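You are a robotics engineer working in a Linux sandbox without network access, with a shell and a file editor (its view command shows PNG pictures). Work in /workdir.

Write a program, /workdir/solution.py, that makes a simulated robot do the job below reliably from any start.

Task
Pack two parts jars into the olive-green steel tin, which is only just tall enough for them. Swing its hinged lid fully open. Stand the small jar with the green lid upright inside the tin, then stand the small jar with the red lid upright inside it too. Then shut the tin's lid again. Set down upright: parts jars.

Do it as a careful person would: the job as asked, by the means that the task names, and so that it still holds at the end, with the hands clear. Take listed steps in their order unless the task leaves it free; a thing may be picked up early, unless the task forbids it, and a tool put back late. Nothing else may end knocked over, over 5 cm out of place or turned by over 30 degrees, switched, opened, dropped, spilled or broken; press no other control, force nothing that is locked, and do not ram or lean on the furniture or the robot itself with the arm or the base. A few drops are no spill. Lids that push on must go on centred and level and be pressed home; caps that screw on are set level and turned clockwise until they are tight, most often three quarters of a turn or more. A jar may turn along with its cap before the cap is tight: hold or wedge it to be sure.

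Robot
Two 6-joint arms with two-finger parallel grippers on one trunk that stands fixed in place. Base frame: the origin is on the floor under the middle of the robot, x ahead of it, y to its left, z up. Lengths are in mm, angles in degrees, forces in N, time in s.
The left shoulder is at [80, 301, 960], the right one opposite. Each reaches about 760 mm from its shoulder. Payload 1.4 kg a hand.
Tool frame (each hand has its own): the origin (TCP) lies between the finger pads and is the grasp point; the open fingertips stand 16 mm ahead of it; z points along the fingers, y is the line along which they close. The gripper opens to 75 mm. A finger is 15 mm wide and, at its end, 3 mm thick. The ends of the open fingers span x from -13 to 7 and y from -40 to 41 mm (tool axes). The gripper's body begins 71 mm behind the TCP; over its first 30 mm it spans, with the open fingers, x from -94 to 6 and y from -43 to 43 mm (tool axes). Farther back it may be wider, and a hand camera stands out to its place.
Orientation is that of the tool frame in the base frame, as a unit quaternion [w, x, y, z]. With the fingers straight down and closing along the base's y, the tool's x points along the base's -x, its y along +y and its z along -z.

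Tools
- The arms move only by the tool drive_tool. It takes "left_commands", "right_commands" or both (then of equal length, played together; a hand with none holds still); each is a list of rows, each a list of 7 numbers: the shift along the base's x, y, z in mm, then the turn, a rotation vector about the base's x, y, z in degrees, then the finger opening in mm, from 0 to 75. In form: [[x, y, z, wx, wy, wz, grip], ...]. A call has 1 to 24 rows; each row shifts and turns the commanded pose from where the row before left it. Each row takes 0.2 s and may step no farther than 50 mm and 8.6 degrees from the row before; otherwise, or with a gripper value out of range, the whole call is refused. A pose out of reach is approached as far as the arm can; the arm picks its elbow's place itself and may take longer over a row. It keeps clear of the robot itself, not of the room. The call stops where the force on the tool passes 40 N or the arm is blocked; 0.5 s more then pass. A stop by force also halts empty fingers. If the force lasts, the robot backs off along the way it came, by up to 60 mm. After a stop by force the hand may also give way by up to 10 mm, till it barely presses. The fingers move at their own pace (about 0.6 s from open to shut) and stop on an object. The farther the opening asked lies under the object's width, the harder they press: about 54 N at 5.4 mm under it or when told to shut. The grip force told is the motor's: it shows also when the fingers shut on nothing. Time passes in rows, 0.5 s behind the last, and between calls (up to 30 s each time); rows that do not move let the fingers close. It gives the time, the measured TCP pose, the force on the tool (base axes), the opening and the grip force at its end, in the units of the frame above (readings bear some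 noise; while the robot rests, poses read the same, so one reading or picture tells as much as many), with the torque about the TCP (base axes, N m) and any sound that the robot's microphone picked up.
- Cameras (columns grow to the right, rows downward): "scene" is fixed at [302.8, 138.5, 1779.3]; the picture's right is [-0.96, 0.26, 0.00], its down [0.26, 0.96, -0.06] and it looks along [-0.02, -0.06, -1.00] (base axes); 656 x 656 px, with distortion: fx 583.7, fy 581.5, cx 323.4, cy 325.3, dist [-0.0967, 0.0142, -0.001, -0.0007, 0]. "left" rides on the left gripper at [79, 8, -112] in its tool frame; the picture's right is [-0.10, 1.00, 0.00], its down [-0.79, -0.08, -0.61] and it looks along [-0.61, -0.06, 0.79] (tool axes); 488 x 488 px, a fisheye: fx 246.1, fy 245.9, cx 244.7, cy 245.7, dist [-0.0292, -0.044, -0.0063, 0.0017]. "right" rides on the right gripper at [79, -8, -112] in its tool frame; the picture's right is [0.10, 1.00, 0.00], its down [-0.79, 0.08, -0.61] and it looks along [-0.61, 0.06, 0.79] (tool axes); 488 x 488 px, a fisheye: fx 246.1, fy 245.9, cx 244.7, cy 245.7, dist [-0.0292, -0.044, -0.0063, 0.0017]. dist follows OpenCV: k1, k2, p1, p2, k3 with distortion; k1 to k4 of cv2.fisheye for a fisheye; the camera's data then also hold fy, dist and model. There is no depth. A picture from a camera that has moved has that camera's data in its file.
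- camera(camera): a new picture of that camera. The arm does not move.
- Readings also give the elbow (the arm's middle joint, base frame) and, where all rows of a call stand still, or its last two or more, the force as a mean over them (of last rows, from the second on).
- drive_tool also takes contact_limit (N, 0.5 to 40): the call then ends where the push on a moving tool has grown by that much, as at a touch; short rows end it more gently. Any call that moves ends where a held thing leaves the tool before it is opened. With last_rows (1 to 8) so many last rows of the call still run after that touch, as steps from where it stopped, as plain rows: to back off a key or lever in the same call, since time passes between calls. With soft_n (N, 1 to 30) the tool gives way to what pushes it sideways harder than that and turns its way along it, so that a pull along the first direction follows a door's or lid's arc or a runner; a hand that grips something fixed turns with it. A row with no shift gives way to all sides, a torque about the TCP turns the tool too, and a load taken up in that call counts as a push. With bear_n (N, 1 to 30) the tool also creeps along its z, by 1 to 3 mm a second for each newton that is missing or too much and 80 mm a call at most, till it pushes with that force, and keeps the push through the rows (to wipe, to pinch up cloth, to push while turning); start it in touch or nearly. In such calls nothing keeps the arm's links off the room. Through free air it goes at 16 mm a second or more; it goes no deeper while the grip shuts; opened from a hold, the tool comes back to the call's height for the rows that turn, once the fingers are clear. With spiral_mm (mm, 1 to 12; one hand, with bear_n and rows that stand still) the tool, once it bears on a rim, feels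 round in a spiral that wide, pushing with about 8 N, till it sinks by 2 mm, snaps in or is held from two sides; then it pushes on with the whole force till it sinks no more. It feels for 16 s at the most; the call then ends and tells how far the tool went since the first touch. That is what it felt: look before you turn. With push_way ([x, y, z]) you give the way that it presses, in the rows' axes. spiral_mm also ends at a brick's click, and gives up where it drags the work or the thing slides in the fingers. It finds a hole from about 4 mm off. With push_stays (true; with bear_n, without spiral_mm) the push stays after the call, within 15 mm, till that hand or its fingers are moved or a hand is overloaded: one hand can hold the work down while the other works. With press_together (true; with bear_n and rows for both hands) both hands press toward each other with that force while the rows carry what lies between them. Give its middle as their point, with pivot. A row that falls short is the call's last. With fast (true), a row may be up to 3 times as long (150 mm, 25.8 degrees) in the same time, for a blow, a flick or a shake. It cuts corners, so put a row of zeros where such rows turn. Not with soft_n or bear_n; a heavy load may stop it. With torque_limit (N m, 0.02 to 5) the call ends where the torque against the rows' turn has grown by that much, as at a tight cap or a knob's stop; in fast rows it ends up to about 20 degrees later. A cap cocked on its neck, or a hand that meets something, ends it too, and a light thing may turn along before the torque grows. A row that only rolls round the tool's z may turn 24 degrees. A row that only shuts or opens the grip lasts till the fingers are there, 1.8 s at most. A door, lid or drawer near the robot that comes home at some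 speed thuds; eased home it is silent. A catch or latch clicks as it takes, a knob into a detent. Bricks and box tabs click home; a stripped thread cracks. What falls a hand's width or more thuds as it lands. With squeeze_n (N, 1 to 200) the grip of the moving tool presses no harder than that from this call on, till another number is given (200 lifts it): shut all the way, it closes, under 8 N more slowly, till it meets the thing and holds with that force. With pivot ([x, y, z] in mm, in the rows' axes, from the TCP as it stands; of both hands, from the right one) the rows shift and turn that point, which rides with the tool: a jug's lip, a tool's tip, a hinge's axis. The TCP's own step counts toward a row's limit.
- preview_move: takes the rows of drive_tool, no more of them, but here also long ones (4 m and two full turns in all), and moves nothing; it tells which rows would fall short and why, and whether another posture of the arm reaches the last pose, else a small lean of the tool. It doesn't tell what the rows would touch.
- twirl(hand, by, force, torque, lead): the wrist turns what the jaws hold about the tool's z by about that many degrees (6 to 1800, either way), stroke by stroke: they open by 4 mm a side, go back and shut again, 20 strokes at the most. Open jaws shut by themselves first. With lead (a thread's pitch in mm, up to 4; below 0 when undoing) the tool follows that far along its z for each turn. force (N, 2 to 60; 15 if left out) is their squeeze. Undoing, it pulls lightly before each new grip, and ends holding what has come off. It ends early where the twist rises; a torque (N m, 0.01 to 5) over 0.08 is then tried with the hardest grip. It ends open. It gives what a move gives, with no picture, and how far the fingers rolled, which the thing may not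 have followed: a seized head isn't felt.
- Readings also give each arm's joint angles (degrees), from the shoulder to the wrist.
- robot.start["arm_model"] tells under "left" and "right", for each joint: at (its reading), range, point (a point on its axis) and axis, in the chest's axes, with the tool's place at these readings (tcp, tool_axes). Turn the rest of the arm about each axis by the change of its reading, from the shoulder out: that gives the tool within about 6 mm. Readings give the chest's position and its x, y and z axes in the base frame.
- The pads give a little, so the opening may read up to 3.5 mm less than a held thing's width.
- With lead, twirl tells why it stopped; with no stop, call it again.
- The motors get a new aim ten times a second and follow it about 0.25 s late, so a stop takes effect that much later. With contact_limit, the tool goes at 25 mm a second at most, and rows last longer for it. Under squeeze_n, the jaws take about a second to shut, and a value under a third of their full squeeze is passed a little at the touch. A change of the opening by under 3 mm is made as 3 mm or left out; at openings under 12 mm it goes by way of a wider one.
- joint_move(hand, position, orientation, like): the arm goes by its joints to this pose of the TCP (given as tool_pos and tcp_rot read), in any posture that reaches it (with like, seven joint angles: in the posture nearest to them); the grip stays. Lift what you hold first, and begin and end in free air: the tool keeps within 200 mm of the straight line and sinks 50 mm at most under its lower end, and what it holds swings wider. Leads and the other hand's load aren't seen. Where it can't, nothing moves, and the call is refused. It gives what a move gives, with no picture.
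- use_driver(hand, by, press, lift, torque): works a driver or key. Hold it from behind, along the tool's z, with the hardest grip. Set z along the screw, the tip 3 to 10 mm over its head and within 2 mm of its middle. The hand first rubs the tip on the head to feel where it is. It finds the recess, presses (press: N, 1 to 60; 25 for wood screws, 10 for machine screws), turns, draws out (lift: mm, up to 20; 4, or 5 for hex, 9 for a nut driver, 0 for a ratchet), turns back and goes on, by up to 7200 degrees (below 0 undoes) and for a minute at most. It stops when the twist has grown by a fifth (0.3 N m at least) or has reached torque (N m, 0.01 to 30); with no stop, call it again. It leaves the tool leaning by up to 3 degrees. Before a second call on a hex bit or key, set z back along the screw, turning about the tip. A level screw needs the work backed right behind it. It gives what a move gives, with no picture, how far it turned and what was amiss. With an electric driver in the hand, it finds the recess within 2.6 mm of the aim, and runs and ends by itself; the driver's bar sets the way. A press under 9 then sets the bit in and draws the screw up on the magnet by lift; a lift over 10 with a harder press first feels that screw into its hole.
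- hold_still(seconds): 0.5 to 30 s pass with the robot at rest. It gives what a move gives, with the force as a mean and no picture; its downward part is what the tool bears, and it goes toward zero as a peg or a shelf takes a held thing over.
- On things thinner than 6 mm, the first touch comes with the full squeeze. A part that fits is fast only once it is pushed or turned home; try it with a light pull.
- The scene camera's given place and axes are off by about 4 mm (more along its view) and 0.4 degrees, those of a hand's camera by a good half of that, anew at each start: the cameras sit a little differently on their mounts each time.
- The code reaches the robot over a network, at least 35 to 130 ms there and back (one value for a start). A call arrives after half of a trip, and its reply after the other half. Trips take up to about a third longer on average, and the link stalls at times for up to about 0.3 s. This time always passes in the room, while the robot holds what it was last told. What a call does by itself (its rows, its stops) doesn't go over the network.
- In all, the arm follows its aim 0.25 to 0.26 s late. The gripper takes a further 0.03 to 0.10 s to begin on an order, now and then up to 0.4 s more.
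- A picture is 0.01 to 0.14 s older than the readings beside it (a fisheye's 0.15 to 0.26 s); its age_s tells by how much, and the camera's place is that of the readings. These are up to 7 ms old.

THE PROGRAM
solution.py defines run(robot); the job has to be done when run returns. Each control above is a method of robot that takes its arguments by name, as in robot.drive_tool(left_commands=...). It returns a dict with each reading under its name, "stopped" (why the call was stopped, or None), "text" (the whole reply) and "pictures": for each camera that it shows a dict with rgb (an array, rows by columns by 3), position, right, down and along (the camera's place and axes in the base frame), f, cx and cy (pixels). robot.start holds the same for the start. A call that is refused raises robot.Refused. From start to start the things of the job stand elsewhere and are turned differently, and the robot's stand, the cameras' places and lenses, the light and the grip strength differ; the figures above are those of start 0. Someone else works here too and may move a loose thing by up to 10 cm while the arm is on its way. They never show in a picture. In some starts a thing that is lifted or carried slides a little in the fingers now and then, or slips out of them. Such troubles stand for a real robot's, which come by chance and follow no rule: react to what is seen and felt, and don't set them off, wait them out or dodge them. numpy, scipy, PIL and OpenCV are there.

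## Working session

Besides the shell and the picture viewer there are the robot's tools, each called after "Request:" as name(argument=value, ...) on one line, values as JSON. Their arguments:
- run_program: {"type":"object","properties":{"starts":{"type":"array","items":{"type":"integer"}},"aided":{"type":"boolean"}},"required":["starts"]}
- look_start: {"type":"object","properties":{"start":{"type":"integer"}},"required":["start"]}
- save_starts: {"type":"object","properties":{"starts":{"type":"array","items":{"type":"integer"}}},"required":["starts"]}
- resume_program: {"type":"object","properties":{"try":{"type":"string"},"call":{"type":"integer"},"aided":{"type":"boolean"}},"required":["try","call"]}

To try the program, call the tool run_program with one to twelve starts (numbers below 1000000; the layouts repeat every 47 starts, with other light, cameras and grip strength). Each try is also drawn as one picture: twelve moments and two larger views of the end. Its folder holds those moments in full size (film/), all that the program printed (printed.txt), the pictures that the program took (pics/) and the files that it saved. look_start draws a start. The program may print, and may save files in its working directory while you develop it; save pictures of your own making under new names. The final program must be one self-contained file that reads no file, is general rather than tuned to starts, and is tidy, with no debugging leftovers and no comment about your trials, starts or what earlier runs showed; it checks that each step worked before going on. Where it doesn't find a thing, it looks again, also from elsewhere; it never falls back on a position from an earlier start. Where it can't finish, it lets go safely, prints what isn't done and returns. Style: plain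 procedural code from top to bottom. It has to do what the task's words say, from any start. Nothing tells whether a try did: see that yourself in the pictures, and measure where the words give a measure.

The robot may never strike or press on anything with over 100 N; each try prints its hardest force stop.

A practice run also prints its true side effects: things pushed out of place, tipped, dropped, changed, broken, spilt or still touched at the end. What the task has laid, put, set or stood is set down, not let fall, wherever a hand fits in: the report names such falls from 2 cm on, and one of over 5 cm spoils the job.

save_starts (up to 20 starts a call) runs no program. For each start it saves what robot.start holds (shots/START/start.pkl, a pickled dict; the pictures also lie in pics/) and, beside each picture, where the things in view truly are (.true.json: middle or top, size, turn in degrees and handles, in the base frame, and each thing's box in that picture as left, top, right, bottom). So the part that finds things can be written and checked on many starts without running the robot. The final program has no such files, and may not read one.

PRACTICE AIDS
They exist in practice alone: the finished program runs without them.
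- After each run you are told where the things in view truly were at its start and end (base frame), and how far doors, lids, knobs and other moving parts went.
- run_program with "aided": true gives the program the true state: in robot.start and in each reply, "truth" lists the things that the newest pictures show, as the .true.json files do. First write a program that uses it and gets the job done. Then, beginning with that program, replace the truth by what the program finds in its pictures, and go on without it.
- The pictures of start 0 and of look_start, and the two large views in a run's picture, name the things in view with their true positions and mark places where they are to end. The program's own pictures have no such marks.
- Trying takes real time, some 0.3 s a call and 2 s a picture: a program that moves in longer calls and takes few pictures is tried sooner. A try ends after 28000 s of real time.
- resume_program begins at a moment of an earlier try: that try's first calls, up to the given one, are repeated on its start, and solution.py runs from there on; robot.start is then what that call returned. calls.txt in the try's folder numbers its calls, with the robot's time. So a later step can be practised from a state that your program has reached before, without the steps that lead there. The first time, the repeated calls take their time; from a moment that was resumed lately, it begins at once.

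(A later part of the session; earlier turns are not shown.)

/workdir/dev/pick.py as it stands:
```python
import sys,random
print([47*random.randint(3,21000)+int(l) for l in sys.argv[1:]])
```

Request:
run_program(starts=[356883,11670,666710,502877])

```text
start 356883: the program ran to its end; ended at 208 s after 121 calls; force stops 0; side effects: none; picture: runs/052_start356883/film.png
truly, at the start (base frame, mm): battery tin lid middle [529.0, -74.0, 814.0], turned to -0.0 degrees (shut 0.0, open 100.0); M5 parts jar middle [684.0, -108.0, 777.0], turned -45.0 degrees; M3 parts jar middle [443.0, 132.0, 777.0], turned -45.0 degrees; red jar lid middle [443.0, 132.0, 802.0], turned -45.0 degrees; steel battery tin middle [530.0, -68.0, 781.0], turned -4.0 degrees; circuit board middle [456.0, 357.0, 756.0], turned -53.0 degrees; parts dish middle [518.0, 309.0, 762.0], turned -45.0 degrees; circuit board middle [403.0, 410.0, 756.0], turned -39.0 degrees; green jar lid middle [684.0, -108.0, 802.0], turned -45.0 degrees; radio throttle stick middle [607.0, 262.0, 811.0], turned to -25.0 degrees (shut -25.0, open 25.0)
truly, at the end (base frame, mm): battery tin lid middle [527.0, -62.0, 814.0], turned to -0.0 degrees (shut 0.0, open 100.0); circuit board middle [403.0, 410.0, 756.0], turned -39.0 degrees; circuit board middle [456.0, 357.0, 756.0], turned -53.0 degrees; parts dish middle [518.0, 309.0, 762.0], turned -45.0 degrees; radio throttle stick middle [607.0, 262.0, 811.0], turned to -25.0 degrees (shut -25.0, open 25.0)
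truly, parts that move: battery tin lid turns from 0 (shut) to 100 (open) degrees: -0 at the start, -0 to 98.6 on the way, -0 at the end; radio throttle stick turns from -25 (shut) to 25 (open) degrees: -25 at the start, -25 to -25 on the way, -25 at the end; soldering station switch turns from -20 (shut) to 20 (open) degrees: -20 at the start, -20 to -20 on the way, -20 at the end; brass wool slides from 0 (shut) to 7 (open) mm: -0 at the start, -0 to -0 on the way, -0 at the end; radio pitch stick turns from -25 (shut) to 25 (open) degrees: -0 at the start, -0 to -0 on the way, -0 at the end; radio roll gimbal turns from -25 (shut) to 25 (open) degrees: 0 at the start, 0 to 0 on the way, 0 at the end; radio power button slides from 0 (shut) to 2 (open) mm: -0 at the start, -0 to -0 on the way, -0 at the end; radio beeper switch turns from -20 (shut) to 20 (open) degrees: -20 at the start, -20 to -20 on the way, -20 at the end
Done: both jars stand in the tin and its lid is shut.

start 11670: the program ran to its end; ended at 216 s after 126 calls; force stops 0; side effects: none; picture: runs/052_start11670/film.png
truly, at the start (base frame, mm): battery tin lid middle [465.0, -83.0, 814.0], turned to -0.0 degrees (shut 0.0, open 100.0); M5 parts jar middle [619.0, -102.0, 777.0], turned -45.0 degrees; M3 parts jar middle [378.0, 138.0, 777.0], turned -45.0 degrees; red jar lid middle [378.0, 138.0, 802.0], turned -45.0 degrees; steel battery tin middle [460.0, -80.0, 781.0], turned 60.0 degrees; green jar lid middle [619.0, -102.0, 802.0], turned -45.0 degrees; radio throttle stick middle [536.0, 262.0, 811.0], turned to -25.0 degrees (shut -25.0, open 25.0); parts dish middle [447.0, 309.0, 762.0], turned -45.0 degrees; circuit board middle [385.0, 357.0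, 756.0], turned -53.0 degrees; radio yaw gimbal middle [544.0, 270.0, 788.0], turned to 0.0 degrees (shut -25.0, open 25.0); radio power button middle [574.0, 235.0, 792.0], slid to -0.0 (shut 0.0, open 2.0); radio pitch stick middle [609.0, 205.0, 814.0], turned to -0.0 degrees (shut -25.0, open 25.0); radio controller middle [579.0, 240.0, 774.0], turned -45.0 degrees; circuit board middle [332.0, 410.0, 756.0], turned -39.0 degrees; radio arm switch middle [559.0, 302.0, 803.0], turned to -20.0 degrees (shut -20.0, open 20.0); radio roll gimbal middle [609.0, 205.0, 788.0], turned to 0.0 degrees (shut -25.0, open 25.0)
truly, at the end (base frame, mm): battery tin lid middle [462.0, -81.0, 814.0], turned to -0.0 degrees (shut 0.0, open 100.0); M3 parts jar middle [452.0, -107.0, 779.0], turned -35.0 degrees; circuit board middle [332.0, 410.0, 756.0], turned -39.0 degrees; soldering iron middle [348.0, 589.0, 790.0], turned 45.0 degrees; circuit board middle [385.0, 357.0, 756.0], turned -53.0 degrees; solder wire tube middle [419.0, 501.0, 757.0], turned 25.0 degrees; iron stand middle [339.0, 580.0, 775.0], turned -45.0 degrees; soldering iron cord middle [178.0, 612.0, 756.0]; nail brush middle [484.0, 463.0, 767.0], turned 35.0 degrees; parts dish middle [447.0, 309.0, 762.0], turned -45.0 degrees; brass wool middle [477.0, 598.0, 769.0], slid to -0.0 (shut 0.0, open 7.0); brass wool tip cleaner middle [477.0, 598.0, 761.0], turned -45.0 degrees; insulating tape middle [537.0, 396.0, 759.0], turned -45.0 degrees; radio throttle stick middle [536.0, 262.0, 811.0], turned to -25.0 degrees (shut -25.0, open 25.0); radio arm switch middle [559.0, 302.0, 803.0], turned to -20.0 degrees (shut -20.0, open 20.0); radio yaw gimbal middle [544.0, 270.0, 788.0], turned to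 0.0 degrees (shut -25.0, open 25.0)
truly, parts that move: battery tin lid turns from 0 (shut) to 100 (open) degrees: -0 at the start, -0 to 97.8 on the way, -0 at the end; radio throttle stick turns from -25 (shut) to 25 (open) degrees: -25 at the start, -25 to -25 on the way, -25 at the end; radio yaw gimbal turns from -25 (shut) to 25 (open) degrees: 0 at the start, 0 to 0 on the way, 0 at the end; radio power button slides from 0 (shut) to 2 (open) mm: -0 at the start, -0 to -0 on the way, -0 at the end; radio pitch stick turns from -25 (shut) to 25 (open) degrees: -0 at the start, -0 to -0 on the way, -0 at the end; radio arm switch turns from -20 (shut) to 20 (open) degrees: -20 at the start, -20 to -20 on the way, -20 at the end; radio roll gimbal turns from -25 (shut) to 25 (open) degrees: 0 at the start, 0 to 0 on the way, 0 at the end; brass wool slides from 0 (shut) to 7 (open) mm: -0 at the start, -0 to -0 on the way, -0 at the end
Done: both jars stand in the tin and its lid is shut.

start 666710: the program ran to its end; ended at 190 s after 110 calls; force stops 0; side effects: none; picture: runs/052_start666710/film.png
truly, at the start (base frame, mm): battery tin lid middle [338.0, 101.0, 814.0], turned to -0.0 degrees (shut 0.0, open 100.0); M5 parts jar middle [521.0, -12.0, 777.0], turned -45.0 degrees; steel battery tin top [341.0, 106.0, 752.0], turned -32.0 degrees; M3 parts jar middle [281.0, 228.0, 777.0], turned -45.0 degrees; red jar lid middle [281.0, 228.0, 802.0], turned -45.0 degrees; steel battery tin middle [341.0, 106.0, 781.0], turned -32.0 degrees; circuit board middle [403.0, 410.0, 756.0], turned -39.0 degrees; blue jar lid middle [613.0, -76.0, 802.0], turned -45.0 degrees; circuit board middle [456.0, 357.0, 756.0], turned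 -53.0 degrees; green jar lid middle [521.0, -12.0, 802.0], turned -45.0 degrees; M2 parts jar middle [613.0, -76.0, 777.0], turned -45.0 degrees; parts dish middle [518.0, 309.0, 762.0], turned -45.0 degrees; solder wire tube middle [490.0, 501.0, 757.0], turned 25.0 degrees; radio throttle stick middle [607.0, 262.0, 811.0], turned to -25.0 degrees (shut -25.0, open 25.0); soldering iron middle [419.0, 588.0, 790.0], turned 45.0 degrees; radio yaw gimbal middle [615.0, 270.0, 788.0], turned to 0.0 degrees (shut -25.0, open 25.0)
truly, at the end (base frame, mm): battery tin lid middle [342.0, 108.0, 814.0], turned to -0.0 degrees (shut 0.0, open 100.0); circuit board middle [403.0, 410.0, 756.0], turned -39.0 degrees; soldering iron middle [419.0, 588.0, 790.0], turned 45.0 degrees; soldering iron cord middle [249.0, 612.0, 756.0]; iron stand middle [410.0, 580.0, 775.0], turned -45.0 degrees; circuit board middle [456.0, 357.0, 756.0], turned -53.0 degrees; solder wire tube middle [490.0, 501.0, 757.0], turned 25.0 degrees; nail brush middle [555.0, 463.0, 767.0], turned 35.0 degrees; parts dish middle [518.0, 309.0, 762.0], turned -45.0 degrees; steel battery tin middle [345.0, 113.0, 781.0], turned -30.0 degrees; brass wool middle [548.0, 598.0, 769.0], slid to -0.0 (shut 0.0, open 7.0); brass wool tip cleaner middle [548.0, 598.0, 761.0], turned -45.0 degrees; insulating tape middle [608.0, 396.0, 759.0], turned -45.0 degrees; radio throttle stick middle [607.0, 262.0, 811.0], turned to -25.0 degrees (shut -25.0, open 25.0); radio arm switch middle [630.0, 302.0, 803.0], turned to -20.0 degrees (shut -20.0, open 20.0)
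truly, parts that move: battery tin lid turns from 0 (shut) to 100 (open) degrees: -0 at the start, -0 to 99.2 on the way, -0 at the end; radio throttle stick turns from -25 (shut) to 25 (open) degrees: -25 at the start, -25 to -25 on the way, -25 at the end; radio yaw gimbal turns from -25 (shut) to 25 (open) degrees: 0 at the start, 0 to 0 on the way, 0 at the end; soldering station switch turns from -20 (shut) to 20 (open) degrees: -20 at the start, -20 to -20 on the way, -20 at the end; soldering temperature dial turns from -125 (shut) to 125 (open) degrees: -125 at the start, -125 to -125 on the way, -125 at the end; brass wool slides from 0 (shut) to 7 (open) mm: -0 at the start, -0 to -0 on the way, -0 at the end; radio power button slides from 0 (shut) to 2 (open) mm: -0 at the start, -0 to -0 on the way, -0 at the end; radio arm switch turns from -20 (shut) to 20 (open) degrees: -20 at the start, -20 to -20 on the way, -20 at the end
Done: both jars stand in the tin and its lid is shut.

start 502877: the program ran to its end; ended at 209 s after 127 calls; force stops 0; side effects: none; picture: runs/052_start502877/film.png
truly, at the start (base frame, mm): battery tin lid middle [443.0, 1.0, 814.0], turned to -0.0 degrees (shut 0.0, open 100.0); M5 parts jar middle [580.0, -71.0, 777.0], turned -45.0 degrees; M3 parts jar middle [339.0, 170.0, 777.0], turned -45.0 degrees; red jar lid middle [339.0, 170.0, 802.0], turned -45.0 degrees; steel battery tin middle [445.0, 6.0, 781.0], turned -16.0 degrees; circuit board middle [456.0, 357.0, 756.0], turned -53.0 degrees; circuit board middle [403.0, 410.0, 756.0], turned -39.0 degrees; parts dish middle [518.0, 309.0, 762.0], turned -45.0 degrees; green jar lid middle [580.0, -71.0, 802.0], turned -45.0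 degrees; radio yaw gimbal middle [615.0, 270.0, 788.0], turned to 0.0 degrees (shut -25.0, open 25.0); radio power button middle [645.0, 235.0, 792.0], slid to -0.0 (shut 0.0, open 2.0); radio controller middle [649.0, 239.0, 774.0], turned -45.0 degrees; radio pitch stick middle [680.0, 205.0, 814.0], turned to -0.0 degrees (shut -25.0, open 25.0)
truly, at the end (base frame, mm): battery tin lid middle [444.0, 1.0, 814.0], turned to -0.0 degrees (shut 0.0, open 100.0); steel battery tin top [445.0, 6.0, 752.0], turned -17.0 degrees; circuit board middle [403.0, 410.0, 756.0], turned -39.0 degrees; soldering iron middle [419.0, 588.0, 790.0], turned 45.0 degrees; soldering iron cord middle [249.0, 612.0, 756.0]; iron stand middle [410.0, 580.0, 775.0], turned -45.0 degrees; circuit board middle [456.0, 357.0, 756.0], turned -53.0 degrees; solder wire tube middle [490.0, 501.0, 757.0], turned 25.0 degrees; nail brush middle [555.0, 463.0, 767.0], turned 35.0 degrees; parts dish middle [518.0, 309.0, 762.0], turned -45.0 degrees; insulating tape middle [608.0, 396.0, 759.0], turned -45.0 degrees; radio throttle stick middle [607.0, 262.0, 811.0], turned to -25.0 degrees (shut -25.0, open 25.0); radio arm switch middle [630.0, 302.0, 803.0], turned to -20.0 degrees (shut -20.0, open 20.0)
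truly, parts that move: battery tin lid turns from 0 (shut) to 100 (open) degrees: -0 at the start, -0 to 99.2 on the way, -0 at the end; radio yaw gimbal turns from -25 (shut) to 25 (open) degrees: 0 at the start, 0 to 0 on the way, 0 at the end; radio power button slides from 0 (shut) to 2 (open) mm: -0 at the start, -0 to -0 on the way, -0 at the end; radio pitch stick turns from -25 (shut) to 25 (open) degrees: -0 at the start, -0 to -0 on the way, -0 at the end; soldering station switch turns from -20 (shut) to 20 (open) degrees: -20 at the start, -20 to -20 on the way, -20 at the end; soldering temperature dial turns from -125 (shut) to 125 (open) degrees: -125 at the start, -125 to -125 on the way, -125 at the end; brass wool slides from 0 (shut) to 7 (open) mm: -0 at the start, -0 to -0 on the way, -0 at the end; radio throttle stick turns from -25 (shut) to 25 (open) degrees: -25 at the start, -25 to -25 on the way, -25 at the end
Done: both jars stand in the tin and its lid is shut.
```

```bash
cd /workdir && python3 dev/pick.py 0 3 4 8 9 10 13 17 19 20 22 29 31 33 38 39
```

```text
[282752, 292766, 808357, 951711, 729872, 482935, 729547, 304765, 576239, 483039, 612056, 857826, 91916, 413868, 829729, 730983]
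```

View /workdir/runs/052_start11670/film.png

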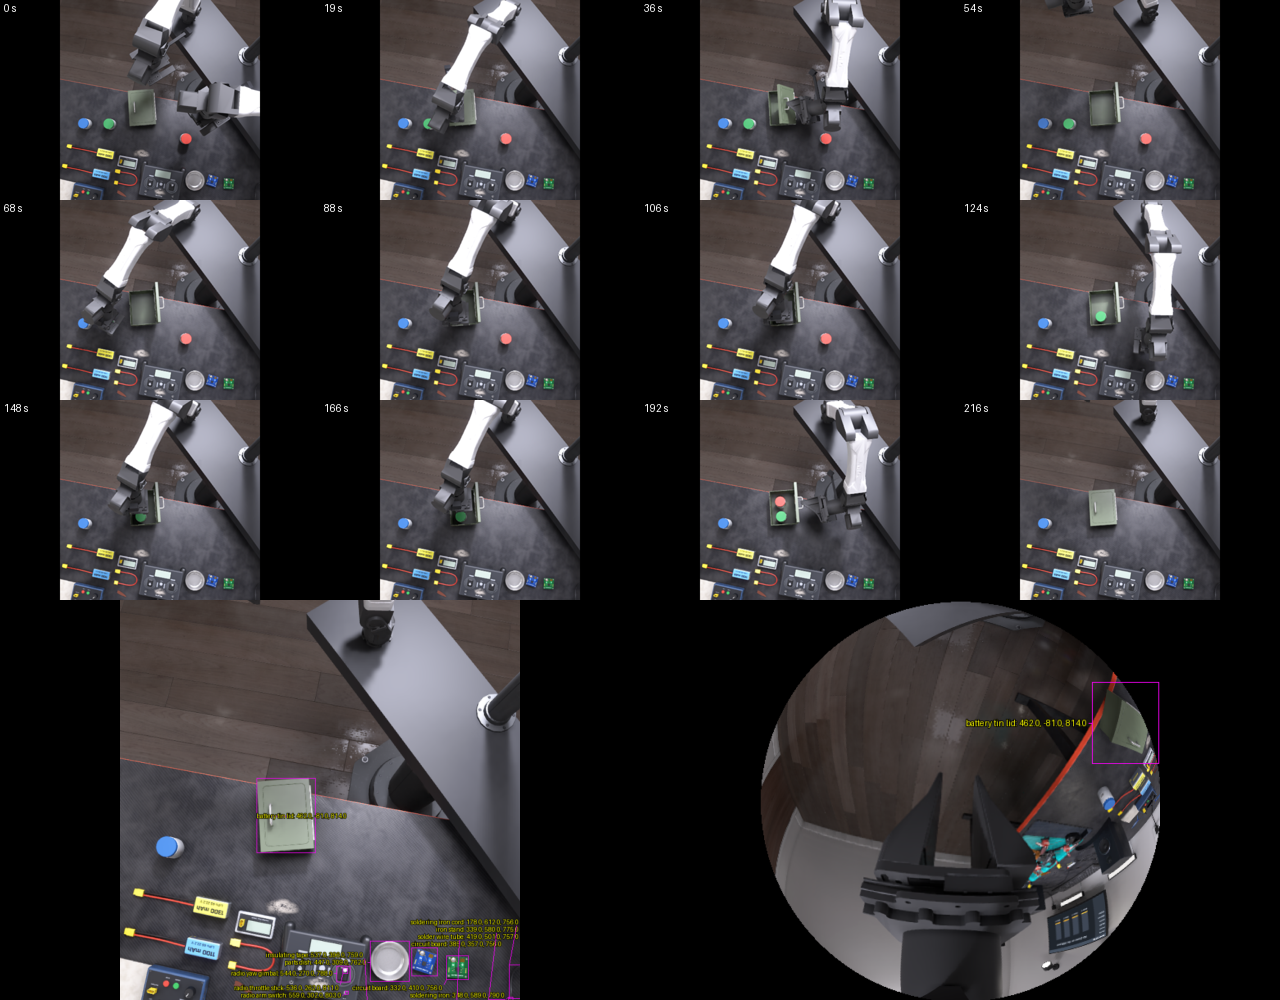

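Request:
run_program(starts=[282752,292766,808357,951711,729872,482935,729547,304765])

```text
start 282752: the program ran to its end; ended at 213 s after 125 calls; force stops 0; side effects: none; picture: runs/053_start282752/film.png
truly, at the start (base frame, mm): battery tin lid middle [412.0, 159.0, 814.0], turned to -0.0 degrees (shut 0.0, open 100.0); M5 parts jar middle [476.0, 33.0, 777.0], turned -45.0 degrees; steel battery tin top [412.0, 153.0, 752.0], turned -175.0 degrees; M3 parts jar middle [235.0, 274.0, 777.0], turned -45.0 degrees; red jar lid middle [235.0, 274.0, 802.0], turned -45.0 degrees; steel battery tin middle [412.0, 153.0, 781.0], turned -175.0 degrees; circuit board middle [421.0, 392.0, 756.0], turned -53.0 degrees; circuit board middle [368.0, 445.0, 756.0], turned -39.0 degrees; parts dish middle [483.0, 344.0, 762.0], turned -45.0 degrees; blue jar lid middle [568.0, -30.0, 802.0], turned -45.0 degrees; M2 parts jar middle [568.0, -30.0, 777.0], turned -45.0 degrees; radio throttle stick middle [571.0, 297.0, 811.0], turned to -25.0 degrees (shut -25.0, open 25.0); green jar lid middle [476.0, 33.0, 802.0], turned -45.0 degrees; radio yaw gimbal middle [580.0, 305.0, 788.0], turned to 0.0 degrees (shut -25.0, open 25.0); radio arm switch middle [594.0, 337.0, 803.0], turned to -20.0 degrees (shut -20.0, open 20.0); radio power button middle [610.0, 270.0, 792.0], slid to -0.0 (shut 0.0, open 2.0)
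truly, at the end (base frame, mm): battery tin lid middle [413.0, 157.0, 814.0], turned to -0.0 degrees (shut 0.0, open 100.0); steel battery tin top [414.0, 151.0, 752.0], turned -174.0 degrees; M3 parts jar middle [439.0, 162.0, 779.0], turned 21.0 degrees; circuit board middle [368.0, 445.0, 756.0], turned -39.0 degrees; soldering iron middle [384.0, 624.0, 790.0], turned 45.0 degrees; circuit board middle [421.0, 392.0, 756.0], turned -53.0 degrees; solder wire tube middle [455.0, 537.0, 757.0], turned 25.0 degrees; iron stand middle [375.0, 615.0, 775.0], turned -45.0 degrees; soldering iron cord middle [214.0, 647.0, 756.0]; parts dish middle [483.0, 344.0, 762.0], turned -45.0 degrees; nail brush middle [520.0, 499.0, 767.0], turned 35.0 degrees; green jar lid middle [376.0, 150.0, 804.0], turned -155.0 degrees; red jar lid middle [439.0, 162.0, 804.0], turned 21.0 degrees; radio throttle stick middle [571.0, 297.0, 811.0], turned to -25.0 degrees (shut -25.0, open 25.0); insulating tape middle [573.0, 431.0, 759.0], turned -45.0 degrees; brass wool middle [513.0, 633.0, 769.0], slid to -0.0 (shut 0.0, open 7.0)
truly, parts that move: battery tin lid turns from 0 (shut) to 100 (open) degrees: -0 at the start, -0 to 99.2 on the way, -0 at the end; radio throttle stick turns from -25 (shut) to 25 (open) degrees: -25 at the start, -25 to -25 on the way, -25 at the end; radio yaw gimbal turns from -25 (shut) to 25 (open) degrees: 0 at the start, 0 to 0 on the way, 0 at the end; radio arm switch turns from -20 (shut) to 20 (open) degrees: -20 at the start, -20 to -20 on the way, -20 at the end; radio power button slides from 0 (shut) to 2 (open) mm: -0 at the start, -0 to -0 on the way, -0 at the end; soldering station switch turns from -20 (shut) to 20 (open) degrees: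 -20 at the start, -20 to -20 on the way, -20 at the end; radio pitch stick turns from -25 (shut) to 25 (open) degrees: -0 at the start, -0 to -0 on the way, -0 at the end; radio roll gimbal turns from -25 (shut) to 25 (open) degrees: 0 at the start, 0 to 0 on the way, 0 at the end
Done: both jars stand in the tin and its lid is shut.

start 292766: the program ran to its end; ended at 216 s after 120 calls; force stops 0; side effects: none; picture: runs/053_start292766/film.png
truly, at the start (base frame, mm): battery tin lid middle [451.0, -29.0, 814.0], turned to -0.0 degrees (shut 0.0, open 100.0); M5 parts jar middle [621.0, -100.0, 777.0], turned -45.0 degrees; M3 parts jar middle [380.0, 140.0, 777.0], turned -45.0 degrees; red jar lid middle [380.0, 140.0, 802.0], turned -45.0 degrees; steel battery tin middle [447.0, -25.0, 781.0], turned 51.0 degrees; parts dish middle [447.0, 309.0, 762.0], turned -45.0 degrees; circuit board middle [385.0, 357.0, 756.0], turned -53.0 degrees; radio throttle stick middle [536.0, 262.0, 811.0], turned to -25.0 degrees (shut -25.0, open 25.0); green jar lid middle [621.0, -100.0, 802.0], turned -45.0 degrees; radio yaw gimbal middle [544.0, 270.0, 788.0], turned to 0.0 degrees (shut -25.0, open 25.0); circuit board middle [332.0, 410.0, 756.0], turned -39.0 degrees; radio power button middle [574.0, 235.0, 792.0], slid to -0.0 (shut 0.0, open 2.0); radio controller middle [579.0, 240.0, 774.0], turned -45.0 degrees; radio arm switch middle [559.0, 302.0, 803.0], turned to -20.0 degrees (shut -20.0, open 20.0); radio pitch stick middle [609.0, 205.0, 814.0], turned to -0.0 degrees (shut -25.0, open 25.0); radio roll gimbal middle [609.0, 205.0, 788.0], turned to 0.0 degrees (shut -25.0, open 25.0)
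truly, at the end (base frame, mm): battery tin lid middle [450.0, -27.0, 814.0], turned to -0.0 degrees (shut 0.0, open 100.0); steel battery tin top [445.0, -23.0, 752.0], turned 51.0 degrees; circuit board middle [332.0, 410.0, 756.0], turned -39.0 degrees; soldering iron middle [348.0, 589.0, 790.0], turned 45.0 degrees; circuit board middle [385.0, 357.0, 756.0], turned -53.0 degrees; solder wire tube middle [419.0, 501.0, 757.0], turned 25.0 degrees; iron stand middle [339.0, 580.0, 775.0], turned -45.0 degrees; soldering iron cord middle [178.0, 612.0, 756.0]; nail brush middle [484.0, 463.0, 767.0], turned 35.0 degrees; parts dish middle [447.0, 309.0, 762.0], turned -45.0 degrees; brass wool middle [477.0, 598.0, 769.0], slid to -0.0 (shut 0.0, open 7.0); brass wool tip cleaner middle [477.0, 598.0, 761.0], turned -45.0 degrees; insulating tape middle [537.0, 396.0, 759.0], turned -45.0 degrees; radio throttle stick middle [536.0, 262.0, 811.0], turned to -25.0 degrees (shut -25.0, open 25.0); radio arm switch middle [559.0, 302.0, 803.0], turned to -20.0 degrees (shut -20.0, open 20.0); soldering station middle [339.0, 764.0, 785.0], turned -45.0 degrees
truly, parts that move: battery tin lid turns from 0 (shut) to 100 (open) degrees: -0 at the start, -0 to 100 on the way, -0 at the end; radio throttle stick turns from -25 (shut) to 25 (open) degrees: -25 at the start, -25 to -25 on the way, -25 at the end; radio yaw gimbal turns from -25 (shut) to 25 (open) degrees: 0 at the start, 0 to 0 on the way, 0 at the end; radio power button slides from 0 (shut) to 2 (open) mm: -0 at the start, -0 to -0 on the way, -0 at the end; radio arm switch turns from -20 (shut) to 20 (open) degrees: -20 at the start, -20 to -20 on the way, -20 at the end; radio pitch stick turns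 from -25 (shut) to 25 (open) degrees: -0 at the start, -0 to -0 on the way, -0 at the end; radio roll gimbal turns from -25 (shut) to 25 (open) degrees: 0 at the start, 0 to 0 on the way, 0 at the end; soldering station switch turns from -20 (shut) to 20 (open) degrees: -20 at the start, -20 to -20 on the way, -20 at the end
Done: both jars stand in the tin and its lid is shut.

start 808357: the program ran to its end; ended at 215 s after 125 calls; force stops 0; side effects: none; picture: runs/053_start808357/film.png
truly, at the start (base frame, mm): battery tin lid middle [496.0, -16.0, 814.0], turned to -0.0 degrees (shut 0.0, open 100.0); M5 parts jar middle [559.0, -191.0, 777.0], turned -45.0 degrees; M3 parts jar middle [319.0, 49.0, 777.0], turned -45.0 degrees; red jar lid middle [319.0, 49.0, 802.0], turned -45.0 degrees; radio yaw gimbal middle [474.0, 270.0, 788.0], turned to 0.0 degrees (shut -25.0, open 25.0); parts dish middle [377.0, 309.0, 762.0], turned -45.0 degrees; radio controller middle [508.0, 240.0, 774.0], turned -45.0 degrees; radio roll gimbal middle [539.0, 205.0, 788.0], turned to 0.0 degrees (shut -25.0, open 25.0); circuit board middle [315.0, 357.0, 756.0], turned -53.0 degrees; green jar lid middle [559.0, -191.0, 802.0], turned -45.0 degrees; steel battery tin middle [499.0, -11.0, 781.0], turned -39.0 degrees; circuit board middle [261.0, 410.0, 756.0], turned -39.0 degrees; battery checker middle [576.0, 82.0, 766.0], turned 45.0 degrees; insulating tape middle [467.0, 396.0, 759.0], turned -45.0 degrees; charge lead middle [614.0, 146.0, 753.0]; nail brush middle [413.0, 463.0, 767.0], turned 35.0 degrees
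truly, at the end (base frame, mm): battery tin lid middle [505.0, -14.0, 814.0], turned to -0.0 degrees (shut 0.0, open 100.0); steel battery tin top [509.0, -10.0, 752.0], turned -37.0 degrees; circuit board middle [261.0, 410.0, 756.0], turned -39.0 degrees; solder wire tube middle [349.0, 501.0, 757.0], turned 25.0 degrees; circuit board middle [315.0, 357.0, 756.0], turned -53.0 degrees; nail brush middle [413.0, 463.0, 767.0], turned 35.0 degrees; iron stand middle [268.0, 580.0, 775.0], turned -45.0 degrees; parts dish middle [377.0, 309.0, 762.0], turned -45.0 degrees; brass wool middle [406.0, 598.0, 769.0], slid to -0.0 (shut 0.0, open 7.0); insulating tape middle [467.0, 396.0, 759.0], turned -45.0 degrees; brass wool tip cleaner middle [406.0, 598.0, 761.0], turned -45.0 degrees; radio throttle stick middle [465.0, 262.0, 811.0], turned to -25.0 degrees (shut -25.0, open 25.0); radio yaw gimbal middle [474.0, 270.0, 788.0], turned to 0.0 degrees (shut -25.0, open 25.0); radio power button middle [503.0, 235.0, 792.0], slid to -0.0 (shut 0.0, open 2.0); broken propeller piece middle [559.0, 410.0, 753.0], turned -15.0 degrees; hex driver middle [587.0, 540.0, 757.0], turned 45.0 degrees
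truly, parts that move: battery tin lid turns from 0 (shut) to 100 (open) degrees: -0 at the start, -0 to 99.6 on the way, -0 at the end; radio yaw gimbal turns from -25 (shut) to 25 (open) degrees: 0 at the start, 0 to 0 on the way, 0 at the end; radio roll gimbal turns from -25 (shut) to 25 (open) degrees: 0 at the start, 0 to 0 on the way, 0 at the end; brass wool slides from 0 (shut) to 7 (open) mm: -0 at the start, -0 to -0 on the way, -0 at the end; radio throttle stick turns from -25 (shut) to 25 (open) degrees: -25 at the start, -25 to -25 on the way, -25 at the end; radio pitch stick turns from -25 (shut) to 25 (open) degrees: -0 at the start, -0 to -0 on the way, -0 at the end; radio power button slides from 0 (shut) to 2 (open) mm: -0 at the start, -0 to -0 on the way, -0 at the end; radio beeper switch turns from -20 (shut) to 20 (open) degrees: -20 at the start, -20 to -20 on the way, -20 at the end
Done: both jars stand in the tin and its lid is shut.

start 951711: the program ran to its end; ended at 223 s after 122 calls; force stops 0; side effects: none; picture: runs/053_start951711/film.png
truly, at the start (base frame, mm): battery tin lid middle [508.0, -40.0, 814.0], turned to -0.0 degrees (shut 0.0, open 100.0); M5 parts jar middle [556.0, -188.0, 777.0], turned -45.0 degrees; M3 parts jar middle [315.0, 52.0, 777.0], turned -45.0 degrees; red jar lid middle [315.0, 52.0, 802.0], turned -45.0 degrees; green jar lid middle [556.0, -188.0, 802.0], turned -45.0 degrees; steel battery tin middle [503.0, -42.0, 781.0], turned 106.0 degrees; radio throttle stick middle [465.0, 262.0, 811.0], turned to -25.0 degrees (shut -25.0, open 25.0); radio pitch stick middle [539.0, 205.0, 814.0], turned to -0.0 degrees (shut -25.0, open 25.0); radio power button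 middle [503.0, 235.0, 792.0], slid to -0.0 (shut 0.0, open 2.0); radio yaw gimbal middle [474.0, 270.0, 788.0], turned to 0.0 degrees (shut -25.0, open 25.0); parts dish middle [377.0, 309.0, 762.0], turned -45.0 degrees; radio controller middle [508.0, 240.0, 774.0], turned -45.0 degrees; radio roll gimbal middle [539.0, 205.0, 788.0], turned to 0.0 degrees (shut -25.0, open 25.0); radio arm switch middle [488.0, 302.0, 803.0], turned to -20.0 degrees (shut -20.0, open 20.0); circuit board middle [315.0, 357.0, 756.0], turned -53.0 degrees; radio beeper switch middle [570.0, 220.0, 803.0], turned to -20.0 degrees (shut -20.0, open 20.0)
truly, at the end (base frame, mm): battery tin lid middle [507.0, -41.0, 814.0], turned to -0.0 degrees (shut 0.0, open 100.0); M5 parts jar middle [526.0, -79.0, 779.0], turned 29.0 degrees; steel battery tin top [502.0, -42.0, 752.0], turned 105.0 degrees; M3 parts jar middle [500.0, -17.0, 779.0], turned -5.0 degrees; circuit board middle [261.0, 410.0, 756.0], turned -39.0 degrees; circuit board middle [315.0, 357.0, 756.0], turned -53.0 degrees; nail brush middle [413.0, 463.0, 767.0], turned 35.0 degrees; parts dish middle [377.0, 309.0, 762.0], turned -45.0 degrees; insulating tape middle [467.0, 396.0, 759.0], turned -45.0 degrees; radio throttle stick middle [465.0, 262.0, 811.0], turned to -25.0 degrees (shut -25.0, open 25.0); radio arm switch middle [488.0, 302.0, 803.0], turned to -20.0 degrees (shut -20.0, open 20.0); radio yaw gimbal middle [474.0, 270.0, 788.0], turned to 0.0 degrees (shut -25.0, open 25.0); radio power button middle [503.0, 235.0, 792.0], slid to -0.0 (shut 0.0, open 2.0); broken propeller piece middle [559.0, 410.0, 753.0], turned -15.0 degrees; radio controller middle [508.0, 240.0, 774.0], turned -45.0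 degrees; hex driver middle [587.0, 540.0, 757.0], turned 45.0 degrees
truly, parts that move: battery tin lid turns from 0 (shut) to 100 (open) degrees: -0 at the start, -0 to 99.2 on the way, -0 at the end; radio throttle stick turns from -25 (shut) to 25 (open) degrees: -25 at the start, -25 to -25 on the way, -25 at the end; radio pitch stick turns from -25 (shut) to 25 (open) degrees: -0 at the start, -0 to -0 on the way, -0 at the end; radio power button slides from 0 (shut) to 2 (open) mm: -0 at the start, -0 to -0 on the way, -0 at the end; radio yaw gimbal turns from -25 (shut) to 25 (open) degrees: 0 at the start, 0 to 0 on the way, 0 at the end; radio roll gimbal turns from -25 (shut) to 25 (open) degrees: 0 at the start, 0 to 0 on the way, 0 at the end; radio arm switch turns from -20 (shut) to 20 (open) degrees: -20 at the start, -20 to -20 on the way, -20 at the end; radio beeper switch turns from -20 (shut) to 20 (open) degrees: -20 at the start, -20 to -20 on the way, -20 at the end
Done: both jars stand in the tin and its lid is shut.

start 729872: the program ran to its end; ended at 210 s after 114 calls; force stops 0; side effects: none; picture: runs/053_start729872/film.png
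truly, at the start (base frame, mm): battery tin lid middle [489.0, 37.0, 814.0], turned to -0.0 degrees (shut 0.0, open 100.0); M5 parts jar middle [589.0, -61.0, 777.0], turned -45.0 degrees; M3 parts jar middle [349.0, 179.0, 777.0], turned -45.0 degrees; red jar lid middle [349.0, 179.0, 802.0], turned -45.0 degrees; steel battery tin middle [484.0, 38.0, 781.0], turned 73.0 degrees; radio throttle stick middle [501.0, 297.0, 811.0], turned to -25.0 degrees (shut -25.0, open 25.0); parts dish middle [412.0, 345.0, 762.0], turned -45.0 degrees; radio yaw gimbal middle [509.0, 306.0, 788.0], turned to 0.0 degrees (shut -25.0, open 25.0); radio power button middle [539.0, 270.0, 792.0], slid to -0.0 (shut 0.0, open 2.0); radio pitch stick middle [574.0, 241.0, 814.0], turned to -0.0 degrees (shut -25.0, open 25.0); radio controller middle [543.0, 275.0, 774.0], turned -45.0 degrees; radio arm switch middle [523.0, 337.0, 803.0], turned to -20.0 degrees (shut -20.0, open 20.0); circuit board middle [350.0, 393.0, 756.0], turned -53.0 degrees; radio roll gimbal middle [574.0, 241.0, 788.0], turned to 0.0 degrees (shut -25.0, open 25.0); battery checker middle [612.0, 117.0, 766.0], turned 45.0 degrees; green jar lid middle [589.0, -61.0, 802.0], turned -45.0 degrees
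truly, at the end (base frame, mm): battery tin lid middle [487.0, 39.0, 814.0], turned to -0.0 degrees (shut 0.0, open 100.0); steel battery tin top [481.0, 41.0, 752.0], turned 71.0 degrees; circuit board middle [297.0, 446.0, 756.0], turned -39.0 degrees; circuit board middle [350.0, 393.0, 756.0], turned -53.0 degrees; soldering iron middle [313.0, 624.0, 790.0], turned 45.0 degrees; solder wire tube middle [384.0, 537.0, 757.0], turned 25.0 degrees; parts dish middle [412.0, 345.0, 762.0], turned -45.0 degrees; iron stand middle [304.0, 615.0, 775.0], turned -45.0 degrees; nail brush middle [449.0, 499.0, 767.0], turned 35.0 degrees; radio throttle stick middle [501.0, 297.0, 811.0], turned to -25.0 degrees (shut -25.0, open 25.0); soldering iron cord middle [143.0, 647.0, 756.0]; radio arm switch middle [523.0, 337.0, 803.0], turned to -20.0 degrees (shut -20.0, open 20.0); insulating tape middle [502.0, 432.0, 759.0], turned -45.0 degrees; radio yaw gimbal middle [509.0, 306.0, 788.0], turned to 0.0 degrees (shut -25.0, open 25.0); brass wool middle [442.0, 633.0, 769.0], slid to -0.0 (shut 0.0, open 7.0); brass wool tip cleaner middle [442.0, 633.0, 761.0], turned -45.0 degrees
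truly, parts that move: battery tin lid turns from 0 (shut) to 100 (open) degrees: -0 at the start, -0 to 97 on the way, -0 at the end; radio throttle stick turns from -25 (shut) to 25 (open) degrees: -25 at the start, -25 to -25 on the way, -25 at the end; radio yaw gimbal turns from -25 (shut) to 25 (open) degrees: 0 at the start, 0 to 0 on the way, 0 at the end; radio power button slides from 0 (shut) to 2 (open) mm: -0 at the start, -0 to -0 on the way, -0 at the end; radio pitch stick turns from -25 (shut) to 25 (open) degrees: -0 at the start, -0 to -0 on the way, -0 at the end; radio arm switch turns from -20 (shut) to 20 (open) degrees: -20 at the start, -20 to -20 on the way, -20 at the end; radio roll gimbal turns from -25 (shut) to 25 (open) degrees: 0 at the start, 0 to 0 on the way, 0 at the end; brass wool slides from 0 (shut) to 7 (open) mm: -0 at the start, -0 to -0 on the way, -0 at the end
Done: both jars stand in the tin and its lid is shut.

start 482935: the program ran to its end; ended at 248 s after 132 calls; force stops 0; side effects: none; picture: runs/053_start482935/film.png
truly, at the start (base frame, mm): battery tin lid middle [497.0, 5.0, 814.0], turned to -0.0 degrees (shut 0.0, open 100.0); M5 parts jar middle [682.0, -39.0, 777.0], turned -45.0 degrees; M3 parts jar middle [442.0, 202.0, 777.0], turned -45.0 degrees; red jar lid middle [442.0, 202.0, 802.0], turned -45.0 degrees; steel battery tin middle [501.0, 10.0, 781.0], turned -37.0 degrees; parts dish middle [483.0, 344.0, 762.0], turned -45.0 degrees; radio throttle stick middle [571.0, 297.0, 811.0], turned to -25.0 degrees (shut -25.0, open 25.0); circuit board middle [421.0, 392.0, 756.0], turned -53.0 degrees; radio yaw gimbal middle [580.0, 305.0, 788.0], turned to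 0.0 degrees (shut -25.0, open 25.0); circuit board middle [368.0, 445.0, 756.0], turned -39.0 degrees; radio power button middle [610.0, 270.0, 792.0], slid to -0.0 (shut 0.0, open 2.0); radio controller middle [614.0, 275.0, 774.0], turned -45.0 degrees; radio pitch stick middle [645.0, 240.0, 814.0], turned to -0.0 degrees (shut -25.0, open 25.0); radio roll gimbal middle [645.0, 240.0, 788.0], turned to 0.0 degrees (shut -25.0, open 25.0)
truly, at the end (base frame, mm): battery tin lid middle [509.0, 2.0, 814.0], turned to -0.0 degrees (shut 0.0, open 100.0); steel battery tin top [512.0, 7.0, 752.0], turned -34.0 degrees; circuit board middle [368.0, 445.0, 756.0], turned -39.0 degrees; circuit board middle [421.0, 392.0, 756.0], turned -53.0 degrees; solder wire tube middle [455.0, 537.0, 757.0], turned 25.0 degrees; parts dish middle [483.0, 344.0, 762.0], turned -45.0 degrees; nail brush middle [520.0, 499.0, 767.0], turned 35.0 degrees; radio throttle stick middle [571.0, 297.0, 811.0], turned to -25.0 degrees (shut -25.0, open 25.0); insulating tape middle [573.0, 431.0, 759.0], turned -45.0 degrees; radio yaw gimbal middle [580.0, 305.0, 788.0], turned to 0.0 degrees (shut -25.0, open 25.0); radio power button middle [610.0, 270.0, 792.0], slid to -0.0 (shut 0.0, open 2.0)
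truly, parts that move: battery tin lid turns from 0 (shut) to 100 (open) degrees: -0 at the start, -0 to 99.6 on the way, -0 at the end; radio throttle stick turns from -25 (shut) to 25 (open) degrees: -25 at the start, -25 to -25 on the way, -25 at the end; radio yaw gimbal turns from -25 (shut) to 25 (open) degrees: 0 at the start, 0 to 0 on the way, 0 at the end; radio power button slides from 0 (shut) to 2 (open) mm: -0 at the start, -0 to -0 on the way, -0 at the end; radio pitch stick turns from -25 (shut) to 25 (open) degrees: -0 at the start, -0 to -0 on the way, -0 at the end; radio roll gimbal turns from -25 (shut) to 25 (open) degrees: 0 at the start, 0 to 0 on the way, 0 at the end; soldering station switch turns from -20 (shut) to 20 (open) degrees: -20 at the start, -20 to -20 on the way, -20 at the end; brass wool slides from 0 (shut) to 7 (open) mm: -0 at the start, -0 to -0 on the way, -0 at the end
Done: both jars stand in the tin and its lid is shut.

start 729547: the program ran to its end; ended at 211 s after 119 calls; force stops 0; side effects: none; picture: runs/053_start729547/film.png
truly, at the start (base frame, mm): battery tin lid middle [449.0, 128.0, 814.0], turned to -0.0 degrees (shut 0.0, open 100.0); M5 parts jar middle [545.0, -36.0, 777.0], turned -45.0 degrees; M3 parts jar middle [305.0, 204.0, 777.0], turned -45.0 degrees; red jar lid middle [305.0, 204.0, 802.0], turned -45.0 degrees; steel battery tin middle [450.0, 122.0, 781.0], turned -161.0 degrees; circuit board middle [421.0, 392.0, 756.0], turned -53.0 degrees; parts dish middle [483.0, 344.0, 762.0], turned -45.0 degrees; circuit board middle [368.0, 445.0, 756.0], turned -39.0 degrees; green jar lid middle [545.0, -36.0, 802.0], turned -45.0 degrees; radio yaw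 gimbal middle [580.0, 305.0, 788.0], turned to 0.0 degrees (shut -25.0, open 25.0); radio controller middle [614.0, 275.0, 774.0], turned -45.0 degrees; radio roll gimbal middle [645.0, 240.0, 788.0], turned to 0.0 degrees (shut -25.0, open 25.0); solder wire tube middle [455.0, 537.0, 757.0], turned 25.0 degrees; nail brush middle [520.0, 499.0, 767.0], turned 35.0 degrees; insulating tape middle [573.0, 431.0, 759.0], turned -45.0 degrees; blue jar lid middle [637.0, -100.0, 802.0], turned -45.0 degrees
truly, at the end (base frame, mm): battery tin lid middle [449.0, 125.0, 814.0], turned to -0.0 degrees (shut 0.0, open 100.0); M5 parts jar middle [413.0, 113.0, 779.0], turned -47.0 degrees; M3 parts jar middle [478.0, 137.0, 779.0], turned 83.0 degrees; circuit board middle [368.0, 445.0, 756.0], turned -39.0 degrees; soldering iron middle [384.0, 624.0, 790.0], turned 45.0 degrees; circuit board middle [421.0, 392.0, 756.0], turned -53.0 degrees; solder wire tube middle [455.0, 537.0, 757.0], turned 25.0 degrees; iron stand middle [375.0, 615.0, 775.0], turned -45.0 degrees; soldering iron cord middle [214.0, 647.0, 756.0]; parts dish middle [483.0, 344.0, 762.0], turned -45.0 degrees; nail brush middle [520.0, 499.0, 767.0], turned 35.0 degrees; radio throttle stick middle [571.0, 297.0, 811.0], turned to -25.0 degrees (shut -25.0, open 25.0); brass wool middle [513.0, 633.0, 769.0], slid to -0.0 (shut 0.0, open 7.0); insulating tape middle [573.0, 431.0, 759.0], turned -45.0 degrees; brass wool tip cleaner middle [513.0, 633.0, 761.0], turned -45.0 degrees; green jar lid middle [413.0, 113.0, 804.0], turned -47.0 degrees
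truly, parts that move: battery tin lid turns from 0 (shut) to 100 (open) degrees: -0 at the start, -0 to 99.8 on the way, -0 at the end; radio yaw gimbal turns from -25 (shut) to 25 (open) degrees: 0 at the start, 0 to 0 on the way, 0 at the end; radio roll gimbal turns from -25 (shut) to 25 (open) degrees: 0 at the start, 0 to 0 on the way, 0 at the end; soldering station switch turns from -20 (shut) to 20 (open) degrees: -20 at the start, -20 to -20 on the way, -20 at the end; brass wool slides from 0 (shut) to 7 (open) mm: -0 at the start, -0 to -0 on the way, -0 at the end; radio throttle stick turns from -25 (shut) to 25 (open) degrees: -25 at the start, -25 to -25 on the way, -25 at the end; radio pitch stick turns from -25 (shut) to 25 (open) degrees: -0 at the start, -0 to -0 on the way, -0 at the end; radio power button slides from 0 (shut) to 2 (open) mm: -0 at the start, -0 to -0 on the way, -0 at the end
Done: both jars stand in the tin and its lid is shut.

start 304765: the program ran to its end; ended at 214 s after 121 calls; force stops 0; side effects: none; picture: runs/053_start304765/film.png
truly, at the start (base frame, mm): battery tin lid middle [361.0, 133.0, 814.0], turned to -0.0 degrees (shut 0.0, open 100.0); M5 parts jar middle [490.0, -52.0, 777.0], turned -45.0 degrees; M3 parts jar middle [250.0, 189.0, 777.0], turned -45.0 degrees; red jar lid middle [250.0, 189.0, 802.0], turned -45.0 degrees; circuit board middle [350.0, 392.0, 756.0], turned -53.0 degrees; steel battery tin middle [366.0, 130.0, 781.0], turned -117.0 degrees; parts dish middle [412.0, 344.0, 762.0], turned -45.0 degrees; green jar lid middle [490.0, -52.0, 802.0], turned -45.0 degrees; circuit board middle [297.0, 445.0, 756.0], turned -39.0 degrees; radio yaw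 gimbal middle [509.0, 305.0, 788.0], turned to 0.0 degrees (shut -25.0, open 25.0); radio controller middle [543.0, 275.0, 774.0], turned -45.0 degrees; radio roll gimbal middle [574.0, 240.0, 788.0], turned to 0.0 degrees (shut -25.0, open 25.0); nail brush middle [449.0, 499.0, 767.0], turned 35.0 degrees; insulating tape middle [502.0, 431.0, 759.0], turned -45.0 degrees; solder wire tube middle [384.0, 537.0, 757.0], turned 25.0 degrees; blue jar lid middle [582.0, -115.0, 802.0], turned -45.0 degrees
truly, at the end (base frame, mm): battery tin lid middle [376.0, 133.0, 814.0], turned to -0.0 degrees (shut 0.0, open 100.0); M5 parts jar middle [354.0, 102.0, 779.0], turned 32.0 degrees; M3 parts jar middle [372.0, 163.0, 779.0], turned 16.0 degrees; circuit board middle [297.0, 445.0, 756.0], turned -39.0 degrees; circuit board middle [350.0, 392.0, 756.0], turned -53.0 degrees; solder wire tube middle [384.0, 537.0, 757.0], turned 25.0 degrees; nail brush middle [449.0, 499.0, 767.0], turned 35.0 degrees; parts dish middle [412.0, 344.0, 762.0], turned -45.0 degrees; radio throttle stick middle [501.0, 297.0, 811.0], turned to -25.0 degrees (shut -25.0, open 25.0); insulating tape middle [502.0, 431.0, 759.0], turned -45.0 degrees; radio arm switch middle [524.0, 337.0, 803.0], turned to -20.0 degrees (shut -20.0, open 20.0); radio yaw gimbal middle [509.0, 305.0, 788.0], turned to 0.0 degrees (shut -25.0, open 25.0); red jar lid middle [372.0, 163.0, 804.0], turned 16.0 degrees; radio power button middle [539.0, 270.0, 792.0], slid to -0.0 (shut 0.0, open 2.0); radio controller middle [543.0, 275.0, 774.0], turned -45.0 degrees; green jar lid middle [354.0, 102.0, 804.0], turned 32.0 degrees
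truly, parts that move: battery tin lid turns from 0 (shut) to 100 (open) degrees: -0 at the start, -0 to 100 on the way, -0 at the end; radio yaw gimbal turns from -25 (shut) to 25 (open) degrees: 0 at the start, 0 to 0 on the way, 0 at the end; radio roll gimbal turns from -25 (shut) to 25 (open) degrees: 0 at the start, 0 to 0 on the way, 0 at the end; soldering station switch turns from -20 (shut) to 20 (open) degrees: -20 at the start, -20 to -20 on the way, -20 at the end; brass wool slides from 0 (shut) to 7 (open) mm: -0 at the start, -0 to -0 on the way, -0 at the end; radio throttle stick turns from -25 (shut) to 25 (open) degrees: -25 at the start, -25 to -25 on the way, -25 at the end; radio power button slides from 0 (shut) to 2 (open) mm: -0 at the start, -0 to -0 on the way, -0 at the end; radio pitch stick turns from -25 (shut) to 25 (open) degrees: -0 at the start, -0 to -0 on the way, -0 at the end
Done: both jars stand in the tin and its lid is shut.
```

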